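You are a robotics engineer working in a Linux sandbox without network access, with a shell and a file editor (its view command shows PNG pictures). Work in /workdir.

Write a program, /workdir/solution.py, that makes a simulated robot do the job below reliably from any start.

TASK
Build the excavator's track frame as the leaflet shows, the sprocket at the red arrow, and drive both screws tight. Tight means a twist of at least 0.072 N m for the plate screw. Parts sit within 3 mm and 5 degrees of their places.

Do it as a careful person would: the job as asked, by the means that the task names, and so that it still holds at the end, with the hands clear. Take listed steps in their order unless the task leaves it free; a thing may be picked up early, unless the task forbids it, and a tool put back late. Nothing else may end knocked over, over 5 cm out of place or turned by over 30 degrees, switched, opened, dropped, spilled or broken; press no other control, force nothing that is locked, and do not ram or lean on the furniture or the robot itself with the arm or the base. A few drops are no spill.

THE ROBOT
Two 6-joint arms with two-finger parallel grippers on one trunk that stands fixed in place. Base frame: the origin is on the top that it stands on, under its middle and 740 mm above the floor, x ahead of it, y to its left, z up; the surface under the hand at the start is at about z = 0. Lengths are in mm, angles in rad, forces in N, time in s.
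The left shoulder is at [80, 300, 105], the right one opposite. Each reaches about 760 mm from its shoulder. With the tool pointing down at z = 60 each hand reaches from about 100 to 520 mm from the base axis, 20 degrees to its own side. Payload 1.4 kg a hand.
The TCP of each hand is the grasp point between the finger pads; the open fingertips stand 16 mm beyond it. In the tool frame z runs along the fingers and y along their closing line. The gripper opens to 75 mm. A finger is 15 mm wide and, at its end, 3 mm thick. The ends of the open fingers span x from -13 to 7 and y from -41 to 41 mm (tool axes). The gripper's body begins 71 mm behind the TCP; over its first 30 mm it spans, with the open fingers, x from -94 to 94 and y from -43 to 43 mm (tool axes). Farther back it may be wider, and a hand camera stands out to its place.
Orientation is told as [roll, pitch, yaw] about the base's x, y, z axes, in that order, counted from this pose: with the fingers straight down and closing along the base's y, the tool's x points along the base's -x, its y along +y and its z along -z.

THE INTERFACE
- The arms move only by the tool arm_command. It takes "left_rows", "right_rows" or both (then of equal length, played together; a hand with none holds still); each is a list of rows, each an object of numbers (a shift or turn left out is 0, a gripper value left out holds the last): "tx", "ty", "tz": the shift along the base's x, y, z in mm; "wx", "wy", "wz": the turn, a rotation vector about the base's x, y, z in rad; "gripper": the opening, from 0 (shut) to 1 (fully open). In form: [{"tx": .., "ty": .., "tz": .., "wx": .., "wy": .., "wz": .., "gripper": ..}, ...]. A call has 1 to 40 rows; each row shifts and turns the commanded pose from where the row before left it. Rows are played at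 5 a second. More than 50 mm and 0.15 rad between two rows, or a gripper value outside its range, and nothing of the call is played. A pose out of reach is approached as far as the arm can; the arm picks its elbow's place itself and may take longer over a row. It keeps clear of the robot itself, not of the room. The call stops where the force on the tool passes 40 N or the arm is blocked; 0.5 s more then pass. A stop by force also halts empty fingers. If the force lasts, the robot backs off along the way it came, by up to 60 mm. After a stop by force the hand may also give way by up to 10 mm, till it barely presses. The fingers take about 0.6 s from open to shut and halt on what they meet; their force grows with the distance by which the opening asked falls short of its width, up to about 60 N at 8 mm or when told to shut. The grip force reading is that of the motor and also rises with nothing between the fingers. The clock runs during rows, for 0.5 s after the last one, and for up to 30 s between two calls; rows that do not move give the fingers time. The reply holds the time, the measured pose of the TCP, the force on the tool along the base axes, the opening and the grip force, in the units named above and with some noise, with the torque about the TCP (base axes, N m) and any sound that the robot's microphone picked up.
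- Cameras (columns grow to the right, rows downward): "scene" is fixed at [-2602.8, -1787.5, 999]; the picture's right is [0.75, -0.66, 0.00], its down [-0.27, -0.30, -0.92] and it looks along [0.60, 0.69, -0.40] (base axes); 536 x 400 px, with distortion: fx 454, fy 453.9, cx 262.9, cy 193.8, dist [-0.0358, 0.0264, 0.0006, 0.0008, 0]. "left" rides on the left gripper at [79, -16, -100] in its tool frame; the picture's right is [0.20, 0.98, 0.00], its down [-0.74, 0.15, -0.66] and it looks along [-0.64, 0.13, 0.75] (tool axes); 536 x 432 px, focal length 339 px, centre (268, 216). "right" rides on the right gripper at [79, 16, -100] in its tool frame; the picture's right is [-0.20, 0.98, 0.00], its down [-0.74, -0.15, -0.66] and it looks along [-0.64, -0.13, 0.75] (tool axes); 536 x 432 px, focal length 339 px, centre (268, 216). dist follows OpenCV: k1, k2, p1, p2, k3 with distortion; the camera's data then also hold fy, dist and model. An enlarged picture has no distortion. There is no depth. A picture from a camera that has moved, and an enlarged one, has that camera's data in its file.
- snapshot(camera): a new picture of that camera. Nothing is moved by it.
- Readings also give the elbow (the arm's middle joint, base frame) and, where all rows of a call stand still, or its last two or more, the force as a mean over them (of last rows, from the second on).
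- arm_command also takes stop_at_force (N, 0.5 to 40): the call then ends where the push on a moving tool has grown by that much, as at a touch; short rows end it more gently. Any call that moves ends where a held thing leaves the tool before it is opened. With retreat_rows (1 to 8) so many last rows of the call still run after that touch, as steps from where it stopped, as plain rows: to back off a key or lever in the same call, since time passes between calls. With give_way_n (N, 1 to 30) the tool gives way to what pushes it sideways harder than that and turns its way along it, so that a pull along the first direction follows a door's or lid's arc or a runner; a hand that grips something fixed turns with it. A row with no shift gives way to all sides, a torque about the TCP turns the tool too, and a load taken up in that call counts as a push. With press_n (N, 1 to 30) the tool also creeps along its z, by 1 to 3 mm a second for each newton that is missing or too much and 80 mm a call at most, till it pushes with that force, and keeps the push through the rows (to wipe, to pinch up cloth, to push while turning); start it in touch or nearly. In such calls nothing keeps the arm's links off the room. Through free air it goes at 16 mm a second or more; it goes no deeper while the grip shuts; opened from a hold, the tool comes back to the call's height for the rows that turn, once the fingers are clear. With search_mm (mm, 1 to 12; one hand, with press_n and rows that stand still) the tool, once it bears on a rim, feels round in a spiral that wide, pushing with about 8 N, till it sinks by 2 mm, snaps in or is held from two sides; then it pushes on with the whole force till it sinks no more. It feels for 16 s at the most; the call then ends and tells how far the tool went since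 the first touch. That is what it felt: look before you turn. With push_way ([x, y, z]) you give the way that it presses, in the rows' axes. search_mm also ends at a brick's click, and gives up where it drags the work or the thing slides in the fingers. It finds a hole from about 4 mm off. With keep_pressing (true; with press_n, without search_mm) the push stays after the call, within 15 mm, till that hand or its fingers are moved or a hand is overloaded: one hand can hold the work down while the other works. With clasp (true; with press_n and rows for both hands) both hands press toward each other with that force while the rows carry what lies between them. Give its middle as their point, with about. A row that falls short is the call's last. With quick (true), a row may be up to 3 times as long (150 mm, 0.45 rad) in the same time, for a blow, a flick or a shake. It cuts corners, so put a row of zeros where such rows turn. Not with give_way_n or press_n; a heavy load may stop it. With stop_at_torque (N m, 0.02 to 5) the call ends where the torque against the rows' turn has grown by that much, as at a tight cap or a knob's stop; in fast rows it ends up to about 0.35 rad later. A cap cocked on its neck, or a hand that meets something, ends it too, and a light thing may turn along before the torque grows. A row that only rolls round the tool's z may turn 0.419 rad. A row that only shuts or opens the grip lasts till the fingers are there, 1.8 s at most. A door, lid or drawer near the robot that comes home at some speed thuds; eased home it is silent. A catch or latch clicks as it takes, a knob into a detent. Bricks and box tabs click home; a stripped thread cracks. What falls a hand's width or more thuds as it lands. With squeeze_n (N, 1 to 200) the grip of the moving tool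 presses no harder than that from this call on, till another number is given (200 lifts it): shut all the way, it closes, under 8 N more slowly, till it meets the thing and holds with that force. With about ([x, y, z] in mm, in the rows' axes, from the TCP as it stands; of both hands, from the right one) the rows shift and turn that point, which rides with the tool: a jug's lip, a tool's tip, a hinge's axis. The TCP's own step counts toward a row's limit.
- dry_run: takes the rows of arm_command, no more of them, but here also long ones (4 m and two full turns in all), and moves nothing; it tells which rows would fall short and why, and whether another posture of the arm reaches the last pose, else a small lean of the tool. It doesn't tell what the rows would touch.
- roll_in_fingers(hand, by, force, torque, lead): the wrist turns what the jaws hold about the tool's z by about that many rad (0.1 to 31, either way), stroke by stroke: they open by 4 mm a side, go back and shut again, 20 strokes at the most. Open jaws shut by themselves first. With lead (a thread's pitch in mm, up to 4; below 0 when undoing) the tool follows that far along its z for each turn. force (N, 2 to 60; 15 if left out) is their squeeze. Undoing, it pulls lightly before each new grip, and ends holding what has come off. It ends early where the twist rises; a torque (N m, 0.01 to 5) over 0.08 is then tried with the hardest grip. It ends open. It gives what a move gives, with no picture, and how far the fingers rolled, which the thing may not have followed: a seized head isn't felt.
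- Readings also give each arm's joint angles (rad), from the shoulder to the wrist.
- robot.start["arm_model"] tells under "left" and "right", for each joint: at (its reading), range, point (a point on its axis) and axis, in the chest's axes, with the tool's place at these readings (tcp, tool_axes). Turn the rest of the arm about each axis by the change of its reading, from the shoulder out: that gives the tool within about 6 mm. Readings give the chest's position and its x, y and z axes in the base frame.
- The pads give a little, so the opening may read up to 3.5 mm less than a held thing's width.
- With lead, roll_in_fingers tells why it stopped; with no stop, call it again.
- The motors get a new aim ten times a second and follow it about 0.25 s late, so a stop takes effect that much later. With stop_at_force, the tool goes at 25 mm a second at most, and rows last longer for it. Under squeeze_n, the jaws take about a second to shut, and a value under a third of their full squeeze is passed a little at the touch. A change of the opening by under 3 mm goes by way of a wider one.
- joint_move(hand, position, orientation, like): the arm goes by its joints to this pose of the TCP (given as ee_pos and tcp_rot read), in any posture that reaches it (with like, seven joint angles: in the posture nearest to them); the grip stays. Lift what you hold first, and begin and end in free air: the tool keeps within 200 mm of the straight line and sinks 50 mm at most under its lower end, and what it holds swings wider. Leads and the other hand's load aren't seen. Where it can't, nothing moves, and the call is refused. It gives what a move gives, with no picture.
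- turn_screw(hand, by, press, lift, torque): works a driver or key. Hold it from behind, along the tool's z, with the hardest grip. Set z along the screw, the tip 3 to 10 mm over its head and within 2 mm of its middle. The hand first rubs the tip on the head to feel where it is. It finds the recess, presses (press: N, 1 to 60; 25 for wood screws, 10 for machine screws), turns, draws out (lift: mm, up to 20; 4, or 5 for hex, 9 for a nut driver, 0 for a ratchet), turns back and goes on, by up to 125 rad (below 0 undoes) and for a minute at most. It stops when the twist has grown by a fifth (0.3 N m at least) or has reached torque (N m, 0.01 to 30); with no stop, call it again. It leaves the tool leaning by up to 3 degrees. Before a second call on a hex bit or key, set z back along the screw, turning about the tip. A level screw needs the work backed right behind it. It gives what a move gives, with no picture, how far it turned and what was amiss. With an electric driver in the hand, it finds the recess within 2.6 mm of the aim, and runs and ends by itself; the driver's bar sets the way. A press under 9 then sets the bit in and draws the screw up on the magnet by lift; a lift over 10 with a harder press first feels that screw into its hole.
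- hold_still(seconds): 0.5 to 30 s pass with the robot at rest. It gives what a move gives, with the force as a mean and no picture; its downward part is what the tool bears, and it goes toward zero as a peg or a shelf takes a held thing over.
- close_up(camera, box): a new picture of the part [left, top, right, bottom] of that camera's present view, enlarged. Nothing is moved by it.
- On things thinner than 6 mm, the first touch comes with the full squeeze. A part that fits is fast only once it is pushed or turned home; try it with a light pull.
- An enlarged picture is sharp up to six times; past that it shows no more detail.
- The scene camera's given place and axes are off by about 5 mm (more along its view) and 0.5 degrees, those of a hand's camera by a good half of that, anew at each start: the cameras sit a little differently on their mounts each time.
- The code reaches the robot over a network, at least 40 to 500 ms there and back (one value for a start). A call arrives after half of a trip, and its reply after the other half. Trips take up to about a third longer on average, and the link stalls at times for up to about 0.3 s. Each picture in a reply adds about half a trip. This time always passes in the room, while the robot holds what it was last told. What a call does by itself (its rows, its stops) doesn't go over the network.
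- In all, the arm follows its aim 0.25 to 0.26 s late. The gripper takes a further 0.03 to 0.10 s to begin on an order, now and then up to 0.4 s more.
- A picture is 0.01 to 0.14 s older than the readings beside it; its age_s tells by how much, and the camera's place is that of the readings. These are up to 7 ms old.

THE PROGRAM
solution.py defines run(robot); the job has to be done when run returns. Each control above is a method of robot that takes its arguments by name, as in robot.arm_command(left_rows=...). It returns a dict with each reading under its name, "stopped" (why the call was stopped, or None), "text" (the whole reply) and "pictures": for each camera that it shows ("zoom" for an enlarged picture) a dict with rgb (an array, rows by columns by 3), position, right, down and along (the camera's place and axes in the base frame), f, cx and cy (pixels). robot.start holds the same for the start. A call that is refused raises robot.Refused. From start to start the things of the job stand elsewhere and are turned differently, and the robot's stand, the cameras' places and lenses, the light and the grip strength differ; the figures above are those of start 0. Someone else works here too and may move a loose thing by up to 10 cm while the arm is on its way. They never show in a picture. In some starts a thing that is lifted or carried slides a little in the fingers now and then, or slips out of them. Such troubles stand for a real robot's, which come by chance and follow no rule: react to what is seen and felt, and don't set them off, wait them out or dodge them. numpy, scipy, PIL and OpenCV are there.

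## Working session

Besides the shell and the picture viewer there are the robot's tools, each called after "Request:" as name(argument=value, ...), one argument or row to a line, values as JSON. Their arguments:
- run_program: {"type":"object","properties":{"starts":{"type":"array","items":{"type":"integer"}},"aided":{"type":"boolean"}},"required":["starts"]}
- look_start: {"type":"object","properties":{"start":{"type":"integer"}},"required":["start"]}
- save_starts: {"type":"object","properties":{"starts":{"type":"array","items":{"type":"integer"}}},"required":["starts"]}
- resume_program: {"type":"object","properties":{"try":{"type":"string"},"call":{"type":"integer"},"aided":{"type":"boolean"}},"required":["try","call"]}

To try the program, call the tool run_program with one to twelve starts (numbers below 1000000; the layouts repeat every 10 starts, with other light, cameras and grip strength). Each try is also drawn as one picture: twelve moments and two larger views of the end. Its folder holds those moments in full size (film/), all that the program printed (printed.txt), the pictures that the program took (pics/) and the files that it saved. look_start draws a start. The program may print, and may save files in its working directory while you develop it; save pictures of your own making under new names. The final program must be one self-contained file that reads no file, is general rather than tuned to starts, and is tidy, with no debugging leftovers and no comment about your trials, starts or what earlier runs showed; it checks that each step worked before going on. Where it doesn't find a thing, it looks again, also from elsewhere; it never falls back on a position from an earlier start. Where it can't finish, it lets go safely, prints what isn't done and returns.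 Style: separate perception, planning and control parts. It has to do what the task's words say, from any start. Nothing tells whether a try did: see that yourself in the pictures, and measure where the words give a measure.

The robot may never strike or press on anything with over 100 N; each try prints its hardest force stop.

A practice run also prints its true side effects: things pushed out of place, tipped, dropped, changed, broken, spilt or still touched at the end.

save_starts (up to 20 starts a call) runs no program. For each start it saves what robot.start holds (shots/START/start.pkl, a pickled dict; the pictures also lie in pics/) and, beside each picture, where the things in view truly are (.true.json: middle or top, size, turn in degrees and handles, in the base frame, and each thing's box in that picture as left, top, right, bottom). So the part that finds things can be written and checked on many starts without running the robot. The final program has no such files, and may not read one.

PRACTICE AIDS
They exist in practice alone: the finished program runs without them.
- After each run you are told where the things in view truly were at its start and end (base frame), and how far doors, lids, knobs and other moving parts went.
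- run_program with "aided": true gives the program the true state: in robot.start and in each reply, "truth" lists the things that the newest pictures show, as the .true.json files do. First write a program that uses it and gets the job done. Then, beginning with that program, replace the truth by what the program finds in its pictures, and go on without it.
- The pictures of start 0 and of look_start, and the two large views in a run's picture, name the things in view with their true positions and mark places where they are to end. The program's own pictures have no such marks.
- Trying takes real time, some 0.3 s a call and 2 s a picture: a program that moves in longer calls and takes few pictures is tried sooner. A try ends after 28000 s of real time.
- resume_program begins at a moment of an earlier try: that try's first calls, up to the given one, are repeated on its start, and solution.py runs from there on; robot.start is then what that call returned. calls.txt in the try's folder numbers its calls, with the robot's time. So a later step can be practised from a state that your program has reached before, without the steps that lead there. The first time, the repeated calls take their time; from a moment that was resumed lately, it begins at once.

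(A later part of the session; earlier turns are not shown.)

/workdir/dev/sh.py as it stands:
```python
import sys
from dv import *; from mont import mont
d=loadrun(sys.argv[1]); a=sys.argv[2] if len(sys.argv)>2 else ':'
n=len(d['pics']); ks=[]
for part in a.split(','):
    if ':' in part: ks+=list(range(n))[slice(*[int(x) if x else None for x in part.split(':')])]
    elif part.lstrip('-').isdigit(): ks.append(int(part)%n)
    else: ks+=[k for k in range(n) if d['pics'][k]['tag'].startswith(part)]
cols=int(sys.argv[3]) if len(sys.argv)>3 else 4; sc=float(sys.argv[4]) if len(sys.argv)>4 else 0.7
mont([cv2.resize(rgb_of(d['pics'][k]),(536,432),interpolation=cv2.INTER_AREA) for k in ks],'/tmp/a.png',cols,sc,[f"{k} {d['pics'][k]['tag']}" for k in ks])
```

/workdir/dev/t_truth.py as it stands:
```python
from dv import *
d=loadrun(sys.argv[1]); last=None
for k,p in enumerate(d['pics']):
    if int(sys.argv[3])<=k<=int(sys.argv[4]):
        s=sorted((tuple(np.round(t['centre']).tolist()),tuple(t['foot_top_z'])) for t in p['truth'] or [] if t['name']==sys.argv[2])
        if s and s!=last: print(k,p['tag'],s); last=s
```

```bash
cd /workdir; for s in 1 2 7; do echo "##### $s"; grep -nE "==|INJECTED|Setback|route |find_again|fit_lying track|stray [a-z]* ?[a-z]* \[" runs/052_start$s/trace.txt | sed -E 's/pick q \[[^]]*\] //; s/put q \[[^]]*\] //; s/ +/ /g' | cut -c1-170 | awk 'BEGIN{last=""} /fit_lying track/{ if (n++%3==0) print; next} {print}' | head -110; done
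```

```text
##### 1
1:== 0 finding the frame and the parts call 0 sim 0.0 real 1
38:== 1 fitting part 1 (axle bush) call 150 sim 153.4 real 245
39:== 2 fitting part 2 (axle bush) call 150 sim 153.4 real 245
40: route DIRECT 20 right [ 273. -297. 11.] lies False yaw 1 gap 39 merit 21+20 tilt 0.00 gap 12 at [ 366. -257. 30.]
45: INJECTED DROP over axle bush [ 349. -211. 69.]
46:Setback in fitting part 2 (axle bush): the held thing left the tool
47:[58] find_again [ 285.8 -165.2 0. ] lean 0.0 yaw -47.9
48:[59] find_again [392.4 -30.2 14. ] lean 0.5 yaw -55.2
55:[68][69] identify_stray none at [ 363. -217. 5.]
56:[70] identify_stray none at [ 333. -183. 5.]
57:[71] identify_stray none at [ 348. -257. 5.]
58:[72] identify_stray none at [ 348. -167. 5.]
59:[73] identify_stray none at [ 393. -167. 5.]
60:[74] identify_stray none at [ 359. -281. 5.]
61:[75][76] identify_stray none at [ 329. -247. 5.]
62:[77] identify_stray none at [ 299. -214. 5.]
63:[78] identify_stray none at [ 303. -257. 5.]
64:[79][80] identify_stray none at [ 393. -212. 5.]
65:[81] identify_stray none at [ 393. -250. 5.]
66:[82][83] identify_stray none at [ 303. -150. 5.]
67:[84] identify_stray none at [ 273. -116. 5.]
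68:[85][86] identify_stray none at [ 269. -181. 5.]
69:[87] identify_stray none at [ 239. -147. 5.]
70:[88][89] identify_stray none at [ 451. -154. 20.]
71:[90] identify_stray none at [ 425. -117. 20.]
72:[91] identify_stray none at [463. -91. 19.]
73:[92][93] identify_stray none at [399. -80. 19.]
74:[94] identify_stray none at [374. -43. 19.]
75:[95] identify_stray none at [411. -17. 19.]
76:[96][97] identify_stray none at [ 488. -128. 20.]
77:[98][99] identify_stray none at [243. -83. 5.]
78:[100] identify_stray none at [212. -50. 5.]
79:[101][102] identify_stray none at [ 208. -114. 5.]
80:[103] identify_stray none at [178. -81. 5.]
81:[104][105] identify_stray none at [437. -54. 19.]
82:[106][107] identify_stray none at [348. -6. 19.]
83:[108] identify_stray none at [322. 31. 19.]
84:[109] identify_stray none at [360. 57. 18.]
85:[110][111] identify_stray none at [386. 20. 19.]
86:[112][113] identify_stray none at [297. 68. 18.]
87:[114][115] identify_stray none at [334. 94. 18.]
88: route DIRECT 20 right [248. -6. 11.] lies False yaw 57 gap 19 merit 21+19 tilt 0.00 gap 12 at [ 366. -257. 30.]
94:[119] fit_lying track frame [ 286.1 -165. -0. ] lean 0.1 yaw -47.9 share 0.91 n 154
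101:== 3 fitting part 3 (drive sprocket) call 362 sim 368.9 real 517
102:== 4 fitting part 4 (idler wheel) call 362 sim 368.9 real 517
103:[124][125] fit_lying track frame [ 285.3 -164.3 0.1] lean 0.1 yaw -47.9 share 0.91 n 210
105: route DIRECT 21 right [ 367. -389. 9.] lies False yaw -16 gap 52 merit 21+20 tilt 0.00 gap 15 at [ 366. -256. 28.]
110: INJECTED DROP over idler wheel [ 358. -248. 73.]
111:Setback in fitting part 4 (idler wheel): the held thing left the tool
112:[128] find_again [ 285.8 -164.8 0. ] lean 0.0 yaw -47.9
113:[129] find_again [392.4 -30. 13.7] lean 0.5 yaw -55.2
120:[138][139] identify_stray idler wheel [ 344.9 -231. 4.5] lean 0.1 yaw 0.0 ev 0.83 floor 5.0 mid [ 345. -231. 14.]
121: route DIRECT 20 right [ 345. -231. 14.] lies False yaw -46 gap 17 merit 20+20 tilt 0.00 gap 15 at [ 366. -257. 28.]
132:[146][147] fit_lying track frame [ 285. -164.5 0.6] lean 0.0 yaw -48.0 share 0.73 n 101
134:Setback in fitting part 4 (idler wheel): the idler wheel isn't down on its seat
135:[148] find_again [ 285.1 -164.9 0. ] lean 0.0 yaw -48.0
136:[149] find_again [392.3 -29.5 14. ] lean 0.4 yaw -55.1
198:[247][248] identify_stray idler wheel [ 365.2 -257.3 14. ] lean 6.5 yaw 14.9 ev 0.87 floor 5.0 mid [ 366. -257. 24.]
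199: route DIRECT 19 right [ 366. -257. 24.] lies False yaw 38 gap 18 merit 19+19 tilt 0.11 gap 12 at [ 365. -257. 28.]
210:[255][256] fit_lying track frame [ 285.4 -164.3 0.4] lean 0.2 yaw -48.1 share 0.81 n 184
212:Setback in fitting part 4 (idler wheel): the idler wheel isn't down on its seat
213:[257] find_again [ 285.6 -165.2 0. ] lean 0.0 yaw -48.1
214:[258] find_again [392.4 -30. 13.7] lean 0.5 yaw -55.2
266:[334][335] identify_stray idler wheel [ 365.2 -257. 13.8] lean 6.8 yaw 14.9 ev 0.88 floor 5.0 mid [ 366. -257. 24.]
267: route DIRECT 18 right [ 366. -257. 24.] lies False yaw 68 gap 17 merit 18+18 tilt 0.12 gap 14 at [ 365. -257. 28.]
278:[342][343] fit_lying track frame [ 285. -163.3 -0. ] lean 0.3 yaw -48.0 share 0.78 n 239
280:== 5 fitting part 5 (track roller) call 1192 sim 1208.0 real 1624
281:== 6 fitting part 6 (track roller) call 1192 sim 1208.0 real 1624
282:== 7 fitting part 7 (track roller) call 1192 sim 1208.0 real 1624
283: route DIRECT 18 right [ 502. -364. 11.] lies False yaw -8 gap 62 merit 19+17 tilt 0.15 gap 12 at [ 283. -195. 31.]
288: INJECTED DROP over track roller [ 297. -201. 66.]
289:Setback in fitting part 7 (track roller): the held thing left the tool
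290:[346] find_again [ 285.4 -164.8 0. ] lean 0.0 yaw -48.1
291:[347] find_again [392.3 -29.9 13.7] lean 0.5 yaw -55.2
298:[356][357] identify_stray none at [ 298. -214. 5.]
299:[358] identify_stray none at [ 268. -180. 5.]
300:[359] identify_stray none at [ 298. -246. 5.]
301:[360] identify_stray none at [ 302. -149. 5.]
302:[361] identify_stray none at [ 328. -247. 5.]
303:[362][363] identify_stray none at [ 333. -183. 5.]
304:[364] identify_stray track roller [ 332.5 -214.7 17.3] lean 90.2 yaw 153.2 ev 0.97 floor 5.0 mid [ 343. -219. 17.]
305: shoving_route none
306: route RELAY -15 right [ 343. -219. 17.] lies True yaw -23 gap -1 merit -10+9 tilt 0.60 gap 28 at [296. -31. 24.]
307:[365] fit_lying track roller [ 331.8 -215.8 17. ] lean 90.3 yaw 154.0 share 0.93 n 106
309:Setback in fitting part 7 (track roller): the track roller isn't where it was seen
310:[367] find_again [ 291.7 -164.4 0. ] lean 0.0 yaw -46.8
311:[368] find_again [391.9 -29.2 13.9] lean 0.5 yaw -55.1
354:[435][436] identify_stray none at [ 343. -219. 5.]
355:[437] identify_stray none at [ 337. -246. 5.]
356:[438] identify_stray none at [ 339. -181. 5.]
357:[439] identify_stray none at [ 388. -264. 5.]
358:[440] identify_stray none at [ 388. -174. 5.]
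359:[441] identify_stray none at [ 367. -278. 5.]
360:[442][443] identify_stray none at [ 370. -214. 5.]
361:[444] identify_stray none at [ 401. -247. 5.]
362:[445][446] identify_stray none at [ 306. -213. 5.]
363:[447] identify_stray none at [ 298. -264. 5.]
364:[448] identify_stray none at [ 298. -174. 5.]
365:[449] identify_stray none at [ 275. -180. 5.]
366:[450] identify_stray none at [ 309. -149. 5.]
367:[451][452] identify_stray none at [ 244. -147. 5.]
368:[453] identify_stray none at [ 213. -115. 5.]
369:[454] identify_stray none at [247. -83. 5.]
370:[455][456] identify_stray none at [ 278. -116. 5.]
371:[457][458] identify_stray none at [ 450. -153. 20.]
372:[459] identify_stray none at [ 424. -116. 20.]
373:[460] identify_stray none at [462. -90. 19.]
374:[461][462] identify_stray none at [399. -79. 19.]
375:[463] identify_stray none at [373. -42. 19.]
376:[464] identify_stray none at [411. -16. 19.]
##### 2
1:== 0 finding the frame and the parts call 0 sim 0.0 real 1
35:== 1 fitting part 1 (axle bush) call 144 sim 166.0 real 251
36: route DIRECT 20 right [ 248. -291. 11.] lies False yaw 3 gap 43 merit 21+19 tilt 0.00 gap 12 at [ 396. -217. 30.]
41: INJECTED DROP over axle bush [ 395. -197. 67.]
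42:Setback in fitting part 1 (axle bush): the held thing left the tool
43:[55] find_again [ 300.4 -141.9 0. ] lean 0.0 yaw 141.2
44:[56] find_again [355.2 -62. 15.1] lean 0.3 yaw -44.4
51: route DIRECT 16 right [ 396. -197. 12.] lies False yaw 47 gap 8 merit 17+16 tilt 0.00 gap 9 at [ 397. -217. 30.]
57:[68] fit_lying track frame [ 299.7 -140.9 0.1] lean 0.1 yaw 141.3 share 0.91 n 173
64:== 2 fitting part 2 (axle bush) call 288 sim 332.9 real 433
65:== 3 fitting part 3 (drive sprocket) call 288 sim 332.9 real 433
66:[73][74] fit_lying track frame [ 299.9 -141. 0.3] lean 0.1 yaw 141.3 share 0.85 n 239
68: route DIRECT 21 right [205. 63. 10.] lies False yaw 68 gap 39 merit 21+20 tilt 0.00 gap 20 at [ 396. -216. 38.]
73: INJECTED DROP over drive sprocket [ 388. -209. 60.]
74:Setback in fitting part 3 (drive sprocket): the held thing left the tool
75:[77] find_again [ 300.1 -141.7 0. ] lean 0.0 yaw 141.1
76:[78] find_again [354.3 -61.3 14.8] lean 0.7 yaw -44.0
83:[87][88] identify_stray drive sprocket [ 369.9 -199.6 4.5] lean 0.1 yaw 4.7 ev 0.78 floor 5.0 mid [ 370. -200. 14.]
84: route DIRECT 15 right [ 370. -200. 14.] lies False yaw -42 gap 11 merit 18+14 tilt 0.00 gap 5 at [ 396. -217. 38.]
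95:[96] fit_lying track frame [ 299.6 -141.5 0.5] lean 0.2 yaw 141.4 share 0.91 n 114
104:[101][102] fit_lying track frame [ 298.8 -140.9 2. ] lean 0.8 yaw 141.3 share 0.75 n 145
106:== 4 fitting part 4 (idler wheel) call 500 sim 547.2 real 698
107:== 5 fitting part 5 (track roller) call 500 sim 547.2 real 698
108: route DIRECT 20 right [ 374. -396. 11.] lies False yaw -17 gap 40 merit 21+19 tilt 0.00 gap 15 at [ 366. -168. 31.]
113: INJECTED DROP over track roller [ 372. -183. 68.]
114:Setback in fitting part 5 (track roller): the held thing left the tool
115:[105] find_again [ 299.6 -140.6 0. ] lean 0.0 yaw 141.2
116:[106] find_again [354.7 -61.5 14.5] lean 0.3 yaw -44.7
123:[115][116] identify_stray none at [ 384. -179. 5.]
124:[117] identify_stray none at [ 349. -151. 5.]
125:[118] identify_stray none at [ 372. -228. 5.]
126:[119] identify_stray none at [ 372. -138. 5.]
127:[120] identify_stray none at [ 402. -141. 20.]
128:[121] identify_stray none at [ 391. -243. 5.]
129:[122] identify_stray none at [ 417. -228. 5.]
130:[123][124] identify_stray track roller [ 361.5 -201.1 16.9] lean 90.3 yaw 53.4 ev 0.72 floor 5.0 mid [ 355. -211. 17.]
135: shoving_route SHOVE 8 right [ 355. -211. 17.] lies True yaw 77 gap 1 merit 5+15 tilt 0.00 gap 6 at [ 344. -251. 26.]
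136: route SHOVE 8 right [ 355. -211. 17.] lies True yaw 77 gap 1 merit 5+15 tilt 0.00 gap 6 at [ 344. -251. 26.]
137: route SHOVE 8 right [ 355. -211. 17.] lies True yaw 77 gap 1 merit 5+15 tilt 0.00 gap 6 at [ 344. -251. 26.]
138:[141] fit_lying track roller [ 360.3 -200. 16.7] lean 90.4 yaw 54.7 share 0.78 n 103
393:[419][420] identify_stray none at [ 355. -215. 5.]
394:[421] identify_stray none at [ 384. -179. 5.]
395:[422] identify_stray track roller [ 329.9 -271.3 10.1] lean 62.3 yaw 30.8 ev 0.79 floor 0.0 mid [ 338. -265. 15.]
396: shoving_route SHOVE 12 right [ 338. -265. 15.] lies True yaw 82 gap 4 merit 12+14 tilt 0.00 gap 6 at [ 338. -307. 20.]
397: route SHOVE 12 right [ 338. -265. 15.] lies True yaw 82 gap 4 merit 12+14 tilt 0.00 gap 6 at [ 338. -307. 20.]
401:Setback in fitting part 5 (track roller): something is in the way at the track roller
402:[425] find_again [ 297.2 -175.8 0. ] lean 0.0 yaw 131.2
403:[426] find_again [355.4 -63.3 15.3] lean 0.7 yaw -44.1
431: route DIRECT 19 right [ 321. -440. 11.] lies False yaw -28 gap 57 merit 21+18 tilt 0.00 gap 17 at [ 358. -214. 31.]
433:[465] fit_lying track roller [ 325.1 -441.2 -0.3] lean 0.1 yaw 0.0 share 0.28 n 38
434:Setback in fitting part 5 (track roller): the track roller isn't where it was seen
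435:[466] find_again [ 297.8 -176.5 0. ] lean 0.0 yaw 131.0
436:[467] find_again [355.4 -62.9 15.3] lean 0.6 yaw -44.1
448: route DIRECT 19 right [121. 85. 11.] lies False yaw 81 gap 34 merit 21+18 tilt 0.00 gap 16 at [ 359. -215. 31.]
454:[485] fit_lying track frame [ 297.5 -176. -0.3] lean 0.1 yaw 131.0 share 0.88 n 153
461:== 6 fitting part 6 (track roller) call 1387 sim 1553.1 real 2230
462: route DIRECT 19 right [ 311. -505. 11.] lies False yaw -9 gap 57 merit 20+19 tilt 0.00 gap 12 at [ 328. -179. 31.]
463:[490] fit_lying track roller [ 311.5 -506.8 0.4] lean 0.1 yaw 0.1 share 0.85 n 109
467: INJECTED DROP over track roller [ 315. -169. 68.]
468:Setback in fitting part 6 (track roller): the held thing left the tool
469:[492] find_again [ 297.6 -177. 0. ] lean 0.0 yaw 130.9
470:[493] find_again [355.1 -61.8 13.9] lean 0.4 yaw -45.0
477:[502][503] identify_stray track roller [ 315.1 -168.4 4.7] lean 0.0 yaw 0.0 ev 0.80 floor 5.0 mid [ 315. -168. 16.]
478: route DIRECT 17 right [ 315. -168. 16.] lies False yaw -48 gap 10 merit 17+17 tilt 0.00 gap 9 at [ 329. -181. 31.]
480:[505] fit_lying track roller [ 315.8 -169.3 4.5] lean 0.1 yaw -0.0 share 0.84 n 112
489:[510][511] fit_lying track frame [ 296.9 -175.7 0.4] lean 0.2 yaw 131.2 share 0.84 n 167
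491:== 7 fitting part 7 (track roller) call 1522 sim 1707.8 real 2339
492:== 8 fitting part 8 (track roller) call 1522 sim 1707.8 real 2339
493:== 9 fitting part 9 (carrier roller) call 1522 sim 1707.8 real 2339
494: route DIRECT 17 right [ 197. -187. 12.] lies False yaw 40 gap 27 merit 21+15 tilt 0.00 gap 8 at [ 327. -242. 31.]
505:[518][519] fit_lying track frame [ 296.8 -173.5 -1. ] lean 0.6 yaw 131.3 share 0.77 n 143
507:== 10 fitting part 10 (carrier roller) call 1627 sim 1789.4 real 2405
508:== 11 laying the side plate on call 1627 sim 1789.4 real 2405
518:== 12 setting screw 1 call 1681 sim 1854.3 real 2455
519: route DIRECT 17 right [457. -60. 7.] lies False yaw 136 gap 43 merit 18+17 tilt 0.00 gap 7 at [ 310. -206. 55.]
524: INJECTED DROP over plate screw [ 339. -208. 63.]
525:Setback in setting screw 1: the held thing left the tool
526:[529] find_again [ 297.5 -176.3 30.1] lean 1.7 yaw 130.8
527: route DIRECT 17 right [ 449. -193. 7.] lies False yaw 30 gap 10 merit 18+16 tilt 0.00 gap 6 at [ 309. -206. 56.]
542:== 13 setting screw 2 call 1781 sim 1957.3 real 2529
543: route RELAY -4 left [ 265. -156. 20.] lies False yaw -21 gap -3 merit -11+17 tilt 0.30 gap 42 at [202. -8. 26.]
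545:Setback in setting screw 2: the plate screw isn't where it was seen
546:[542] find_again [ 298.5 -174.9 29.7] lean 1.9 yaw 131.3
555: route DIRECT 13 right [ 501. -149. 8.] lies False yaw 94 gap 7 merit 12+14 tilt 0.15 gap 6 at [ 265. -155. 55.]
557:Setback in setting screw 2: the plate screw isn't where it was seen
558:[554] find_again [ 297.6 -176.5 29.9] lean 1.8 yaw 130.9
623: shoving_route none
624: route none
853:[884][885] identify_stray none at [ 501. -149. 5.]
854:[886] identify_stray none at [ 501. -194. 5.]
855:[887] identify_stray none at [ 501. -104. 5.]
856:[888] identify_stray none at [ 546. -194. 5.]
857:[889] identify_stray none at [ 546. -104. 5.]
858:[890][891] identify_stray none at [ 546. -149. 5.]
859:[892][893] identify_stray none at [ 456. -149. 5.]
860:[894] identify_stray none at [ 456. -194. 5.]
861:[895] identify_stray none at [ 456. -104. 5.]
862:[896][897] identify_stray none at [ 404. -263. 35.]
863:[898] identify_stray none at [ 374. -229. 35.]
864:[899] identify_stray none at [ 369. -293. 36.]
865:[900][901] identify_stray plate screw [ 337.9 -208.2 33.5] lean 0.1 yaw 0.0 ev 0.72 floor 33.9 mid [ 338. -208. 41.]
866: route DIRECT 17 right [ 338. -208. 41.] lies False yaw -12 gap 24 merit 20+16 tilt 0.00 gap 6 at [ 266. -156. 55.]
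##### 7
1:== 0 finding the frame and the parts call 0 sim 0.0 real 0
42:== 1 fitting part 1 (axle bush) call 163 sim 156.3 real 244
43:== 2 fitting part 2 (axle bush) call 163 sim 156.3 real 244
44: route DIRECT 20 right [221. -54. 11.] lies False yaw 57 gap 29 merit 21+19 tilt 0.00 gap 11 at [ 254. -352. 30.]
49: INJECTED DROP over axle bush [ 259. -341. 69.]
50:Setback in fitting part 2 (axle bush): the held thing left the tool
51:[63] find_again [ 286.5 -233.7 0. ] lean 0.0 yaw -104.2
52:[64] find_again [ 426.1 -184.4 14.4] lean 0.3 yaw -89.9
60:[74][75] identify_stray none at [ 259. -340. 5.]
61:[76] identify_stray none at [ 242. -315. 5.]
62:[77] identify_stray none at [ 231. -359. 5.]
63:[78] identify_stray none at [ 259. -385. 5.]
64:[79] identify_stray none at [ 259. -295. 5.]
65:[80] identify_stray none at [ 214. -385. 5.]
66:[81] identify_stray none at [ 253. -272. 5.]
67:[82] identify_stray axle bush [ 282.4 -292.7 14.6] lean 100.1 yaw 65.5 ev 0.76 floor 5.0 mid [ 278. -303. 13.]
72: route RELAY -6 right [ 278. -303. 13.] lies True yaw -115 gap -2 merit -13+8 tilt 0.60 gap 12 at [222. -22. 20.]
73: route RELAY -6 right [ 278. -303. 13.] lies True yaw -115 gap -2 merit -13+8 tilt 0.60 gap 12 at [222. -22. 20.]
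75:Setback in fitting part 2 (axle bush): the right arm is held back
76:[100] find_again [ 289.9 -230.2 0. ] lean 0.0 yaw -103.1
77:[101] find_again [ 425.9 -184.5 14.1] lean 0.2 yaw -89.9
141:[188][189][190] identify_stray axle bush [ 285.5 -288.1 14.4] lean 100.2 yaw 67.4 ev 0.93 floor 5.0 mid [ 281. -299. 12.]
142: shoving_route SHOVE 17 right [ 281. -299. 12.] lies True yaw 15 gap 6 merit 17+17 tilt 0.00 gap 7 at [ 245. -320. 26.]
143: route SHOVE 17 right [ 281. -299. 12.] lies True yaw 15 gap 6 merit 17+17 tilt 0.00 gap 7 at [ 245. -320. 26.]
232:[301][302][303] identify_stray none at [ 281. -299. 5.]
233:[304] identify_stray none at [ 292. -323. 5.]
234:[305] identify_stray none at [ 302. -279. 5.]
235:[306] identify_stray none at [ 257. -269. 5.]
236:[307] identify_stray none at [ 281. -344. 5.]
237:[308] identify_stray none at [ 281. -254. 5.]
238:[309] identify_stray none at [ 326. -254. 5.]
239:[310] identify_stray none at [ 282. -367. 5.]
240:[311][312] identify_stray none at [ 247. -313. 5.]
241:[313] identify_stray none at [ 236. -254. 5.]
242:[314] identify_stray none at [ 237. -356. 5.]
243:[315][316] identify_stray none at [ 326. -299. 5.]
244:[317] identify_stray none at [ 326. -344. 5.]
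245:[318] identify_stray none at [ 312. -235. 5.]
246:[319][320] identify_stray none at [ 267. -225. 5.]
247:[321] identify_stray none at [ 278. -181. 5.]
248:[322][323] identify_stray none at [ 322. -192. 5.]
249:[324] identify_stray none at [ 333. -148. 5.]
250:[325] identify_stray none at [ 288. -137. 5.]
251:[326][327] identify_stray none at [ 403. -320. 19.]
252:[328] identify_stray none at [ 403. -275. 19.]
253:[329] identify_stray none at [ 449. -274. 19.]
254:[330][331] identify_stray none at [ 403. -230. 19.]
255:[332] identify_stray none at [ 403. -185. 19.]
256:[333] identify_stray none at [ 449. -184. 19.]
257:[334][335] identify_stray none at [ 449. -319. 19.]
258:[336][337] identify_stray none at [ 449. -229. 19.]
259:[338][339] identify_stray none at [ 403. -140. 19.]
260:[340] identify_stray none at [403. -95. 19.]
261:[341][342] identify_stray none at [ 343. -104. 5.]
262:[343][344] identify_stray none at [298. -93. 5.]
263:[345][346] identify_stray none at [ 449. -139. 19.]
264:[347] identify_stray none at [449. -94. 19.]
265:[348][349] identify_stray none at [403. -50. 19.]
266:[350][351] identify_stray none at [449. -49. 19.]
267: route DIRECT 16 right [471. -21. 11.] lies False yaw -86 gap 29 merit 16+16 tilt 0.15 gap 11 at [ 262. -348. 30.]
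273:[355] fit_lying track frame [ 283.9 -223.1 -0.7] lean 0.1 yaw -107.3 share 0.30 n 73
274:Setback in fitting part 2 (axle bush): the track frame isn't where it was
275:[356] find_again [ 274.5 -237.1 0. ] lean 0.0 yaw -111.2
276:[357] find_again [ 426.1 -184.3 14.3] lean 0.1 yaw -89.8
283:[362][363] fit_lying track frame [ 274. -237.4 0.7] lean 0.1 yaw -111.1 share 0.85 n 152
285:== 3 fitting part 3 (drive sprocket) call 1239 sim 1070.8 real 1546
286:== 4 fitting part 4 (idler wheel) call 1239 sim 1070.8 real 1546
289: route DIRECT 20 right [ 139. -490. 11.] lies False yaw -67 gap 52 merit 21+20 tilt 0.00 gap 15 at [ 228. -350. 28.]
294: INJECTED DROP over idler wheel [ 254. -320. 71.]
295:Setback in fitting part 4 (idler wheel): the held thing left the tool
296:[368] find_again [ 274.5 -237. 0. ] lean 0.0 yaw -111.1
297:[369] find_again [ 426. -184.3 14.3] lean 0.1 yaw -89.9
311:[385][386] identify_stray none at [ 263. -329. 5.]
312:[387] identify_stray none at [ 280. -287. 5.]
313:[388] identify_stray none at [ 247. -371. 5.]
314:[389] identify_stray none at [ 299. -276. 5.]
315:[390][391] identify_stray none at [ 221. -313. 5.]
316:[392] identify_stray none at [ 237. -271. 5.]
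317:[393] identify_stray none at [ 204. -355. 5.]
318:[394] identify_stray none at [ 209. -276. 5.]
319:[395][396] identify_stray none at [ 299. -321. 5.]
320:[397] identify_stray none at [ 299. -366. 5.]
321:[398][399] identify_stray none at [ 296. -245. 5.]
322:[400] identify_stray none at [ 312. -203. 5.]
323:[401] identify_stray none at [ 269. -187. 5.]
324:[402][403] identify_stray none at [ 253. -229. 5.]
325:[404][405] identify_stray none at [ 403. -319. 20.]
326:[406] identify_stray none at [ 403. -274. 20.]
327:[407] identify_stray none at [ 449. -274. 19.]
328:[408][409] identify_stray none at [ 403. -229. 19.]
329:[410] identify_stray none at [ 403. -184. 19.]
330:[411] identify_stray none at [ 449. -184. 19.]
331:[412][413] identify_stray none at [ 328. -161. 5.]
332:[414] identify_stray none at [ 345. -119. 5.]
333:[415] identify_stray none at [ 302. -103. 5.]
334:[416][417] identify_stray none at [ 285. -145. 5.]
335:[418][419] identify_stray none at [ 449. -319. 20.]
336:[420][421] identify_stray none at [ 449. -229. 19.]
337:[422][423] identify_stray none at [ 403. -139. 19.]
338:[424] identify_stray none at [403. -94. 19.]
339:[425][426] identify_stray none at [ 449. -139. 19.]
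340:[427] identify_stray none at [449. -94. 19.]
341:[428][429] identify_stray none at [403. -49. 19.]
342:[430][431] identify_stray none at [449. -49. 19.]
343:Setback in fitting part 4 (idler wheel): no idler wheel is to be seen
344:[432] find_again [ 274.5 -237.9 0. ] lean 0.0 yaw -111.3
345:[433] find_again [ 426.4 -184.7 13.9] lean 0.1 yaw -89.9
418:[529][530][531] identify_stray none at [ 263. -330. 5.]
419:[532] identify_stray none at [ 280. -288. 5.]
420:[533] identify_stray none at [ 247. -372. 5.]
```

```bash
cd /workdir; for s in 9 10 3 6; do echo "##### $s"; cat runs/052_start$s/printed.txt | head -3; grep -nE "==|INJECTED|Setback|route |stray [a-z]* ?[a-z]* \[" runs/052_start$s/trace.txt | grep -v "stray none" | sed -E 's/pick q \[[^]]*\] //; s/put q \[[^]]*\] //; s/ +/ /g' | cut -c1-150 | head -70; done
```

```text
##### 9
['0', '2*', '4* FAIL', '6', '7*', '9*', '11', '12', '13*']
1:== 0 finding the frame and the parts call 0 sim 0.0 real 0
38:== 1 fitting part 1 (axle bush) call 149 sim 140.9 real 233
39:== 2 fitting part 2 (axle bush) call 149 sim 140.9 real 233
40: route DIRECT 21 right [276. 8. 11.] lies False yaw 55 gap 19 merit 21+21 tilt 0.00 gap 15 at [205. -17. 30.]
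45: INJECTED DROP over axle bush [204. -54. 68.]
46:Setback in fitting part 2 (axle bush): the held thing left the tool
53:[66][67] identify_stray axle bush [202.9 -54.1 4.4] lean 0.2 yaw -0.0 ev 0.80 floor 5.0 mid [203. -54. 16.]
54: route DIRECT 19 right [203. -54. 16.] lies False yaw 90 gap 11 merit 18+20 tilt 0.00 gap 15 at [204. -17. 30.]
67:== 3 fitting part 3 (drive sprocket) call 276 sim 263.5 real 381
68:== 4 fitting part 4 (idler wheel) call 276 sim 263.5 real 381
71: route DIRECT 21 right [ 239. -370. 10.] lies False yaw -21 gap 47 merit 21+20 tilt 0.00 gap 17 at [203. -18. 28.]
76: INJECTED DROP over idler wheel [217. -27. 71.]
77:Setback in fitting part 4 (idler wheel): the held thing left the tool
119:Setback in fitting part 4 (idler wheel): no idler wheel is to be seen
235:Setback in fitting part 4 (idler wheel): no idler wheel is to be seen
236:== 5 fitting part 5 (track roller) call 865 sim 774.8 real 1039
237:== 6 fitting part 6 (track roller) call 865 sim 774.8 real 1039
238: route DIRECT 21 right [ 381. -311. 11.] lies False yaw -2 gap 60 merit 21+21 tilt 0.00 gap 15 at [ 302. -125. 31.]
251:== 7 fitting part 7 (track roller) call 927 sim 818.5 real 1116
252: route DIRECT 21 right [ 313. -409. 11.] lies False yaw -23 gap 59 merit 21+21 tilt 0.00 gap 15 at [277. -88. 31.]
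257: INJECTED DROP over track roller [254. -96. 65.]
258:Setback in fitting part 7 (track roller): the held thing left the tool
262:Setback in fitting part 7 (track roller): the track frame isn't where it was
313: route DIRECT 17 right [222. 160. 11.] lies False yaw 71 gap 59 merit 17+17 tilt 0.30 gap 14 at [274. -91. 30.]
326:== 8 fitting part 8 (track roller) call 1210 sim 1073.5 real 1522
327:== 9 fitting part 9 (carrier roller) call 1210 sim 1073.5 real 1522
328: route DIRECT 20 right [ 34. -121. 12.] lies False yaw 38 gap 18 merit 20+20 tilt 0.00 gap 14 at [ 295. -188. 31.]
333: INJECTED DROP over carrier roller [ 310. -165. 65.]
334:Setback in fitting part 9 (carrier roller): the held thing left the tool
351:[414][415] identify_stray carrier roller [ 309.9 -166.1 5.5] lean 0.1 yaw 0.0 ev 0.73 floor 5.0 mid [ 310. -166. 17.]
352: route DIRECT 16 right [ 310. -166. 17.] lies False yaw -2 gap 9 merit 17+16 tilt 0.00 gap 10 at [ 295. -189. 31.]
365:== 10 fitting part 10 (carrier roller) call 1336 sim 1177.9 real 1668
366:== 11 laying the side plate on call 1336 sim 1177.9 real 1668
376:== 12 setting screw 1 call 1393 sim 1231.9 real 1743
377: route DIRECT 13 right [ 541. -106. 7.] lies False yaw 22 gap 26 merit 15+12 tilt 0.45 gap 11 at [ 276. -154. 53.]
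392:== 13 setting screw 2 call 1466 sim 1291.8 real 1840
393: route DIRECT 11 right [ 619. -171. 7.] lies False yaw 13 gap 34 merit 13+10 tilt 0.60 gap 11 at [ 237. -101. 52.]
398: INJECTED DROP over plate screw [229. -49. 61.]
399:Setback in setting screw 2: the held thing left the tool
409:[455][456] identify_stray plate screw [229.5 -49.3 32.4] lean 0.1 yaw 0.0 ev 0.70 floor 33.2 mid [229. -49. 40.]
410: route DIRECT 18 right [229. -49. 40.] lies False yaw 26 gap 80 merit 20+18 tilt 0.00 gap 9 at [243. -96. 55.]
##### 10
['0', '1*', '3* FAIL', '6*', '7', '9*', '11', '12*', '13 FAIL']
1:== 0 finding the frame and the parts call 0 sim 0.0 real 0
40:== 1 fitting part 1 (axle bush) call 162 sim 241.1 real 310
41: route DIRECT 20 right [ 353. -137. 11.] lies False yaw 29 gap 28 merit 21+20 tilt 0.00 gap 13 at [257. -56. 30.]
46: INJECTED DROP over axle bush [240. -68. 68.]
47:Setback in fitting part 1 (axle bush): the held thing left the tool
58: route DIRECT 19 right [ 338. -206. 11.] lies False yaw 19 gap 37 merit 21+19 tilt 0.00 gap 11 at [257. -56. 30.]
71:== 2 fitting part 2 (axle bush) call 289 sim 443.8 real 521
72:== 3 fitting part 3 (drive sprocket) call 289 sim 443.8 real 521
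75: route DIRECT 20 right [346. -50. 10.] lies False yaw 41 gap 49 merit 21+20 tilt 0.00 gap 14 at [256. -56. 38.]
80: INJECTED DROP over drive sprocket [266. -97. 64.]
81:Setback in fitting part 3 (drive sprocket): the held thing left the tool
87:[92][93] identify_stray drive sprocket [261.9 -92.9 14.6] lean 31.4 yaw 107.9 ev 0.86 floor 5.0 mid [259. -88. 23.]
88: route DIRECT 7 right [259. -88. 23.] lies False yaw 96 gap 10 merit 9+6 tilt 0.55 gap 2 at [257. -57. 38.]
92:Setback in fitting part 3 (drive sprocket): something is in the way at the drive sprocket
175:[212][213][214][215] identify_stray drive sprocket [262.7 -93.6 14.8] lean 31.5 yaw 108.6 ev 0.86 floor 5.0 mid [260. -89. 23.]
176: route DIRECT 11 right [260. -89. 23.] lies False yaw -58 gap 13 merit 12+10 tilt 0.40 gap 5 at [256. -54. 38.]
195:Setback in fitting part 3 (drive sprocket): the drive sprocket isn't down on its seat
276:[330][331][332][333] identify_stray drive sprocket [254. -58. 17.5] lean 8.9 yaw 72.2 ev 0.87 floor 5.0 mid [255. -57. 27.]
277: route DIRECT 18 right [255. -57. 27.] lies False yaw -8 gap 36 merit 17+20 tilt 0.16 gap 22 at [255. -58. 38.]
290:Setback in fitting part 3 (drive sprocket): the drive sprocket isn't down on its seat
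375:[448][449][450][451] identify_stray drive sprocket [253.6 -57.4 17. ] lean 8.6 yaw -46.5 ev 0.87 floor 5.0 mid [255. -57. 27.]
376: route DIRECT 18 right [255. -57. 27.] lies False yaw 111 gap 44 merit 18+19 tilt 0.15 gap 20 at [254. -59. 38.]
395:Setback in fitting part 3 (drive sprocket): the drive sprocket isn't down on its seat
478:[568][569][570][571] identify_stray drive sprocket [252. -56.9 16.1] lean 8.5 yaw -1.2 ev 0.85 floor 5.0 mid [254. -57. 26.]
479: route DIRECT 18 right [254. -57. 26.] lies False yaw -38 gap 31 merit 17+19 tilt 0.15 gap 21 at [252. -58. 38.]
492:Setback in fitting part 3 (drive sprocket): the drive sprocket isn't down on its seat
493:== 4 fitting part 4 (idler wheel) call 1915 sim 2867.9 real 3080
494:== 5 fitting part 5 (track roller) call 1915 sim 2867.9 real 3080
495:== 6 fitting part 6 (track roller) call 1915 sim 2867.9 real 3080
496: route DIRECT 20 right [ 308. -372. 10.] lies False yaw -16 gap 33 merit 21+19 tilt 0.00 gap 12 at [ 226. -154. 31.]
501: INJECTED DROP over track roller [ 256. -119. 66.]
502:Setback in fitting part 6 (track roller): the held thing left the tool
510:[591][592] identify_stray track roller [ 257.6 -119.2 5.1] lean 0.1 yaw 0.0 ev 0.80 floor 5.0 mid [ 258. -119. 17.]
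511: route DIRECT 12 right [ 258. -119. 17.] lies False yaw 57 gap 7 merit 12+13 tilt 0.30 gap 9 at [ 221. -155. 30.]
524:== 7 fitting part 7 (track roller) call 2060 sim 3060.5 real 3228
525: route DIRECT 19 right [ 175. -329. 10.] lies False yaw -59 gap 28 merit 20+18 tilt 0.00 gap 11 at [ 224. -200. 31.]
538:== 8 fitting part 8 (track roller) call 2134 sim 3153.8 real 3332
539:== 9 fitting part 9 (carrier roller) call 2134 sim 3153.8 real 3332
540: route DIRECT 19 right [ 296. -438. 11.] lies False yaw -30 gap 41 merit 21+19 tilt 0.00 gap 14 at [ 271. -110. 31.]
545: INJECTED DROP over carrier roller [ 261. -153. 67.]
546:Setback in fitting part 9 (carrier roller): the held thing left the tool
592: route DIRECT 16 right [ 69. 150. 12.] lies False yaw -16 gap 20 merit 17+16 tilt 0.15 gap 13 at [ 272. -112. 31.]
605:== 10 fitting part 10 (carrier roller) call 2393 sim 3508.8 real 3695
606:== 11 laying the side plate on call 2393 sim 3508.8 real 3695
616:== 12 setting screw 1 call 2446 sim 3585.9 real 3775
617: route DIRECT 17 right [ 494. -362. 7.] lies False yaw -113 gap 15 merit 18+17 tilt 0.00 gap 8 at [ 257. -150. 56.]
622: INJECTED DROP over plate screw [ 244. -159. 67.]
623:Setback in setting screw 1: the held thing left the tool
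662: route DIRECT 16 right [ 509. -310. 7.] lies False yaw -121 gap 17 merit 18+15 tilt 0.00 gap 8 at [ 257. -150. 55.]
677:== 13 setting screw 2 call 2657 sim 3874.8 real 3998
783:Setback in setting screw 2: no plate screw is to be seen
896:Setback in setting screw 2: no plate screw is to be seen
##### 3
['0', '2', '4*', '6*', '8*', '10*', '11', '12', '13* FAIL']
1:== 0 finding the frame and the parts call 0 sim 0.0 real 0
36:== 1 fitting part 1 (axle bush) call 151 sim 153.7 real 236
37:== 2 fitting part 2 (axle bush) call 151 sim 153.7 real 236
38: route DIRECT 19 right [ 299. -205. 11.] lies False yaw 22 gap 34 merit 21+18 tilt 0.00 gap 11 at [ 43. -114. 30.]
51:== 3 fitting part 3 (drive sprocket) call 229 sim 230.1 real 326
52:== 4 fitting part 4 (idler wheel) call 229 sim 230.1 real 326
55: route DIRECT 19 right [ 245. -332. 9.] lies False yaw -10 gap 42 merit 21+18 tilt 0.00 gap 13 at [ 42. -114. 28.]
60: INJECTED DROP over idler wheel [ 53. -141. 72.]
61:Setback in fitting part 4 (idler wheel): the held thing left the tool
69: route DIRECT 1 right [ 66. -177. 10.] lies False yaw 72 gap 0 merit -3+13 tilt 0.30 gap 10 at [ 38. -115. 27.]
70: route DIRECT 1 right [ 66. -177. 10.] lies False yaw 72 gap 0 merit -3+13 tilt 0.30 gap 10 at [ 38. -115. 27.]
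74:Setback in fitting part 4 (idler wheel): something is in the way at the idler wheel
79: route RELAY -3 right [ 66. -178. 10.] lies False yaw 72 gap 2 merit -9+16 tilt 0.30 gap 40 at [200. -9. 19.]
83:Setback in fitting part 4 (idler wheel): something is in the way at the idler wheel
88: shoving_route none
89: route RELAY -10 right [ 66. -177. 10.] lies False yaw 72 gap 5 merit -23+16 tilt 0.30 gap 40 at [200. -9. 19.]
102: route DIRECT 18 right [201. -11. 9.] lies False yaw 64 gap 48 merit 21+17 tilt 0.00 gap 10 at [ 45. -104. 28.]
115:== 5 fitting part 5 (track roller) call 1284 sim 788.3 real 1390
116:== 6 fitting part 6 (track roller) call 1284 sim 788.3 real 1390
117: route DIRECT 20 right [ 328. -262. 11.] lies False yaw 8 gap 57 merit 21+20 tilt 0.00 gap 12 at [191. -98. 31.]
122: INJECTED DROP over track roller [ 186. -138. 68.]
123:Setback in fitting part 6 (track roller): the held thing left the tool
133: route DIRECT 19 right [ 115. -192. 11.] lies False yaw 33 gap 17 merit 21+19 tilt 0.00 gap 12 at [191. -99. 31.]
139:Setback in fitting part 6 (track roller): the right arm stopped: stopped in row 1 (right hand): the held thing left the tool; the commanded pose i
147: route DIRECT 19 right [ 383. -506. 11.] lies False yaw -33 gap 25 merit 20+19 tilt 0.00 gap 14 at [190. -99. 31.]
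160:== 7 fitting part 7 (track roller) call 1476 sim 967.7 real 1618
161:== 8 fitting part 8 (track roller) call 1476 sim 967.7 real 1618
162: route DIRECT 18 right [ 105. -173. 11.] lies False yaw 25 gap 11 merit 18+20 tilt 0.00 gap 15 at [100. -89. 31.]
167: INJECTED DROP over track roller [ 113. -116. 64.]
168:Setback in fitting part 8 (track roller): the held thing left the tool
175:[158][159] identify_stray track roller [ 112.8 -116.4 4.7] lean 0.1 yaw -0.0 ev 0.81 floor 5.0 mid [ 113. -116. 16.]
176: route DIRECT 15 right [ 113. -116. 16.] lies False yaw 104 gap 7 merit 14+16 tilt 0.15 gap 9 at [100. -92. 31.]
189:== 9 fitting part 9 (carrier roller) call 1628 sim 1096.0 real 1769
190:== 10 fitting part 10 (carrier roller) call 1628 sim 1096.0 real 1769
191: route DIRECT 18 right [ 203. -188. 12.] lies False yaw 38 gap 19 merit 21+16 tilt 0.00 gap 9 at [ 94. -131. 31.]
196: INJECTED DROP over carrier roller [ 70. -104. 64.]
197:Setback in fitting part 10 (carrier roller): the held thing left the tool
239: route DIRECT 13 right [346. 118. 12.] lies False yaw 56 gap 48 merit 17+12 tilt 0.30 gap 10 at [ 99. -133. 30.]
252:== 11 laying the side plate on call 1873 sim 1337.7 real 2117
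263:== 12 setting screw 1 call 1932 sim 1394.4 real 2263
264: route DIRECT 17 right [ 511. -208. 7.] lies False yaw 131 gap 49 merit 18+16 tilt 0.00 gap 7 at [ 194. -130. 55.]
279:== 13 setting screw 2 call 2001 sim 1455.0 real 2313
280: route DIRECT 16 right [ 482. -324. 20.] lies False yaw 72 gap 9 merit 16+16 tilt 0.00 gap 6 at [ 129. -124. 54.]
283:Setback in setting screw 2: the plate screw isn't where it was seen
294: route DIRECT 15 right [ 482. -324. 20.] lies False yaw -3 gap 10 merit 17+14 tilt 0.15 gap 7 at [ 129. -127. 54.]
299: INJECTED DROP over plate screw [ 151. -103. 65.]
300:Setback in setting screw 2: the held thing left the tool
327:Setback in setting screw 2: no plate screw is to be seen
431:Setback in setting screw 2: no plate screw is to be seen
##### 6
['0', '2*', '4', '5*', '8*', '9*', '11', '12', '13* FAIL']
1:== 0 finding the frame and the parts call 0 sim 0.0 real 0
65:== 1 fitting part 1 (axle bush) call 230 sim 240.4 real 367
66:== 2 fitting part 2 (axle bush) call 230 sim 240.4 real 367
67: route DIRECT 19 right [235. 129. 11.] lies False yaw -37 gap 59 merit 19+19 tilt 0.00 gap 11 at [ 102. -114. 30.]
72: INJECTED DROP over axle bush [ 107. -134. 66.]
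73:Setback in fitting part 2 (axle bush): the held thing left the tool
85: route DIRECT 17 right [ 106. -136. 12.] lies False yaw 104 gap 7 merit 17+18 tilt 0.00 gap 9 at [ 102. -115. 30.]
98:== 3 fitting part 3 (drive sprocket) call 359 sim 361.6 real 504
99:== 4 fitting part 4 (idler wheel) call 359 sim 361.6 real 504
102: route DIRECT 20 right [ 405. -469. 10.] lies False yaw -86 gap 19 merit 20+20 tilt 0.00 gap 14 at [ 103. -114. 28.]
115:== 5 fitting part 5 (track roller) call 432 sim 434.8 real 593
116: route DIRECT 21 right [ 318. -325. 11.] lies False yaw -5 gap 29 merit 21+21 tilt 0.00 gap 15 at [ 290. -156. 31.]
121: INJECTED DROP over track roller [ 317. -162. 65.]
122:Setback in fitting part 5 (track roller): the held thing left the tool
138: route DIRECT 18 right [ 186. -369. 11.] lies False yaw -59 gap 32 merit 21+17 tilt 0.00 gap 11 at [ 289. -155. 31.]
151:== 6 fitting part 6 (track roller) call 559 sim 564.0 real 738
152:== 7 fitting part 7 (track roller) call 559 sim 564.0 real 738
153:== 8 fitting part 8 (track roller) call 559 sim 564.0 real 738
154: route DIRECT 16 right [ 316. -159. 13.] lies False yaw -46 gap 6 merit 14+20 tilt 0.00 gap 16 at [ 158. -113. 31.]
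159: INJECTED DROP over track roller [ 186. -153. 65.]
160:Setback in fitting part 8 (track roller): the held thing left the tool
173: route DIRECT 11 right [334. 238. 11.] lies False yaw 63 gap 53 merit 13+11 tilt 0.60 gap 15 at [ 149. -113. 28.]
179:Setback in fitting part 8 (track roller): the right arm stopped: stopped in row 16 (right hand): the held thing left the tool; the commanded pose 
197: route RELAY 7 right [ 191. -171. 13.] lies True yaw 134 gap 12 merit 9+10 tilt 0.60 gap 14 at [260. -42. 23.]
216: route DIRECT 20 right [251. -35. 11.] lies False yaw 54 gap 17 merit 21+19 tilt 0.00 gap 12 at [ 158. -113. 31.]
229:== 9 fitting part 9 (carrier roller) call 840 sim 838.5 real 1077
230: route DIRECT 19 right [ 294. -275. 12.] lies False yaw 6 gap 50 merit 21+19 tilt 0.00 gap 12 at [ 278. -196. 31.]
235: INJECTED DROP over carrier roller [ 302. -158. 66.]
236:Setback in fitting part 9 (carrier roller): the held thing left the tool
248:[228][229] identify_stray carrier roller [ 301. -181.8 13.5] lean 90.2 yaw 156.1 ev 0.90 floor 5.0 mid [ 312. -186. 13.]
253: route RELAY 0 right [ 312. -186. 13.] lies True yaw -21 gap 5 merit 12+10 tilt 0.00 gap 29 at [252. 12. 21.]
254: route RELAY 0 right [ 312. -186. 13.] lies True yaw -21 gap 5 merit 12+10 tilt 0.00 gap 29 at [252. 12. 21.]
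269: route DIRECT 14 right [483. 17. 12.] lies False yaw 157 gap 18 merit 14+15 tilt 0.30 gap 13 at [ 281. -199. 30.]
282:== 10 fitting part 10 (carrier roller) call 1141 sim 1137.9 real 1497
283:== 11 laying the side plate on call 1141 sim 1137.9 real 1497
293:== 12 setting screw 1 call 1195 sim 1194.1 real 1576
294: route DIRECT 18 right [ 477. -241. 7.] lies False yaw 8 gap 22 merit 20+17 tilt 0.00 gap 7 at [ 242. -172. 55.]
309:== 13 setting screw 2 call 1268 sim 1254.6 real 1664
310: route DIRECT 17 right [ 430. -266. 20.] lies False yaw 5 gap 8 merit 18+17 tilt 0.00 gap 7 at [ 180. -153. 55.]
315: INJECTED DROP over plate screw [ 220. -180. 65.]
316:Setback in setting screw 2: the held thing left the tool
318: shoving_route none
319: route none
429:Setback in setting screw 2: no plate screw is to be seen
505: route DIRECT 9 right [391. -95. 8.] lies False yaw 32 gap 2 merit 7+16 tilt 0.00 gap 6 at [ 180. -152. 54.]
507:Setback in setting screw 2: the plate screw isn't where it was seen
620:Setback in setting screw 2: no plate screw is to be seen
```

```bash
cd /workdir; cat dev/t_as.py; sed -n 285,315p src/h_bench.py
```

```text
from dv import *; from mont import mont
import time,glob
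def test(run,step,shape,ks,show=True):
    d=loadrun(run); J=restore(None,f'{run}/ck_{step}.pkl'); b=J.bench; ims=[]
    for k in ks:
        v=view_of(d,k); t=time.time()
        p=v.on_level(np.array([268,216]),15)+(8,-10,0)
        th=identify_stray(v,shape,p,b.floor_at,b.known())
        print(run,k,shape.name,round(time.time()-t,1),th and (fmt(th.pose),round(th.evidence,2),th.floor,th.middle.round()))
        ims.append(overlay(v,[(shape,th.pose)] if th else [],1))
    return ims,J,th
if __name__=='__main__':
    ims,J,th=test('051_start59',3,SPROCKET,[80,88])
    h=J.hands[0]; h.arm.leeway=lambda *a:12.
    foot=apply(J.bench.frame.pose,(*AXLES[0],8))
    w=plan_transfer(h.arm,th,foot,J.columns_around(h,th),J.columns(h,foot))
    print(w.merit,w.pick.gap,w.pick.merit,w.pick.tool.round(2),w.pick.postures)
            points = [point for point, done in zip(points, seen) if not done]

    def looks_at(self, hand, point, distance):
        """Pictures of that point from about that far, each from another side."""
        views = plan_views(hand.arm, [point], self.columns(hand), 25, (distance, 0.75 * distance))
        for q, _ in views[:3] + views[3::7]:
            with suppress(Setback):
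                if keeps_clear(hand.arm, [q]):
                    yield self.look_from(hand, q)

    def stations(self, hand, point):
        """Has the hand see a point from where it is, if that is over it, and then from two other sides."""
        if norm((hand.tool[:3, 3] - point)[:2]) < 40:
            yield
        hand.rise()
        yield from itertools.islice(self.looks_at(hand, point, 170), 2)

    def find_again(self, hand, sheet):
        """Measures where the frame or the plate lies after it may have been moved."""
        level = sheet.pose[2, 3]
        for view in itertools.islice(self.looks_at(hand, sheet.pose[:3, 3], 320), 4):
            guess = search(view, sheet.shape, levelled(sheet.pose, level), 115,
                           np.radians(np.arange(-40, 41, 2.5)), level=True)[0]
            fits = [fit_sheet_freely(view, sheet.shape, guess)]
            fits += [fit for shape, fit in find_sheets(view, self.colours[hand]) if shape.name == sheet.shape.name]
            fit = max(fits, key=lambda fit: fit.share * fit.count)
            if fit.share > 0.65 and fit.count > 60:
                return self.bench.note(sheet, fit.pose if sheet.shape is PLATE else levelled(fit.pose, 0.0))
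        raise Setback(f"the {sheet.shape.name} isn't to be seen")
```

```bash
cd /workdir; sed -n 76,100p runs/052_start9/trace.txt | cut -c1-140; echo; sed -n 46,58p runs/052_start10/trace.txt | cut -c1-140; cd dev; python t_truth.py 052_start9 'idler wheel' 70 120; python t_truth.py 052_start7 'idler wheel' 360 420
```

```text
  INJECTED DROP over idler wheel [217. -27.  71.]
Setback in fitting part 4 (idler wheel): the held thing left the tool
[80]    find_again [ 272.4 -118.9    0. ] lean 0.0 yaw 124.8
[81]    find_again [371.6   7.8  13.7] lean 0.4 yaw -47.0
[82][83]    identify none at [267. -14.  10.]
[84]    identify none at [362. -29.  10.]
[85][86]    identify none at [-101. -274.   10.]
[87]    identify none at [-139. -228.   10.]
[88]    identify none at [-168. -192.   10.]
[89][90]    identify_stray none at [217. -27.   5.]
[91]    identify_stray none at [202. -58.   5.]
[92]    identify_stray none at [177. -21.   5.]
[93]    identify_stray none at [217. -72.   5.]
[94]    identify_stray none at [172.  18.   5.]
[95]    identify_stray none at [266. -69.   5.]
[96][97]    identify_stray none at [240. -32.   5.]
[98]    identify_stray none at [214.   5.   5.]
[99][100]    identify_stray none at [262. -27.   5.]
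[101]    identify_stray none at [262.  18.   5.]
[102][103]    identify_stray none at [172. -72.   5.]
[104]    identify_stray none at [228. -95.   5.]
[105][106]    identify_stray none at [ 291. -106.    5.]
[107]    identify_stray none at [ 317. -143.    5.]
[108][109]    identify_stray none at [ 253. -132.    5.]
[110]    identify_stray none at [ 279. -169.    5.]

  INJECTED DROP over axle bush [240. -68.  68.]
Setback in fitting part 1 (axle bush): the held thing left the tool
[61]    find_again [ 247.2 -178.     0. ] lean 0.0 yaw -95.4
[62]    find_again [ 433.6 -186.1   13.6] lean 0.6 yaw -93.9
[63][64]    identify none at [-71. -84.  10.]
[65]    identify none at [ -68. -150.   10.]
[66]    identify none at [ -66. -215.   10.]
[67]    identify none at [ -64. -252.   10.]
[68]    identify none at [ -58. -112.   10.]
[69]    identify none at [414. -84.  10.]
[70][71]    identify none at [ 450. -361.   10.]
[72]    identify axle bush [239.1 -67.1   0.7] lean 0.1 yaw -0.0 ev 0.71
    route DIRECT 19 right [ 338. -206.   11.] lies False pick q [ 0.32  0.36  1.82  1.    1.54 -0.07] yaw 19 gap 37 merit 21+19 tilt 0.00 pu
70 measure_load [((240.0, -368.0, 10.0), (0.0, 20.0))]
80 look_from [((246.0, -33.0, 31.0), (-7.0, 68.0))]
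360 measure_load [((140.0, -491.0, 10.0), (0.0, 20.0))]
368 look_from [((240.0, -312.0, 29.0), (-2.0, 59.0))]
```

```bash
cd /workdir/dev; python sh.py 052_start9 80,89,90,96,97,100 3 0.8; cp /tmp/a.png /tmp/b.png; python sh.py 052_start7 368,385,386,387,390,391 3 0.8
```

```text
(no output)
```

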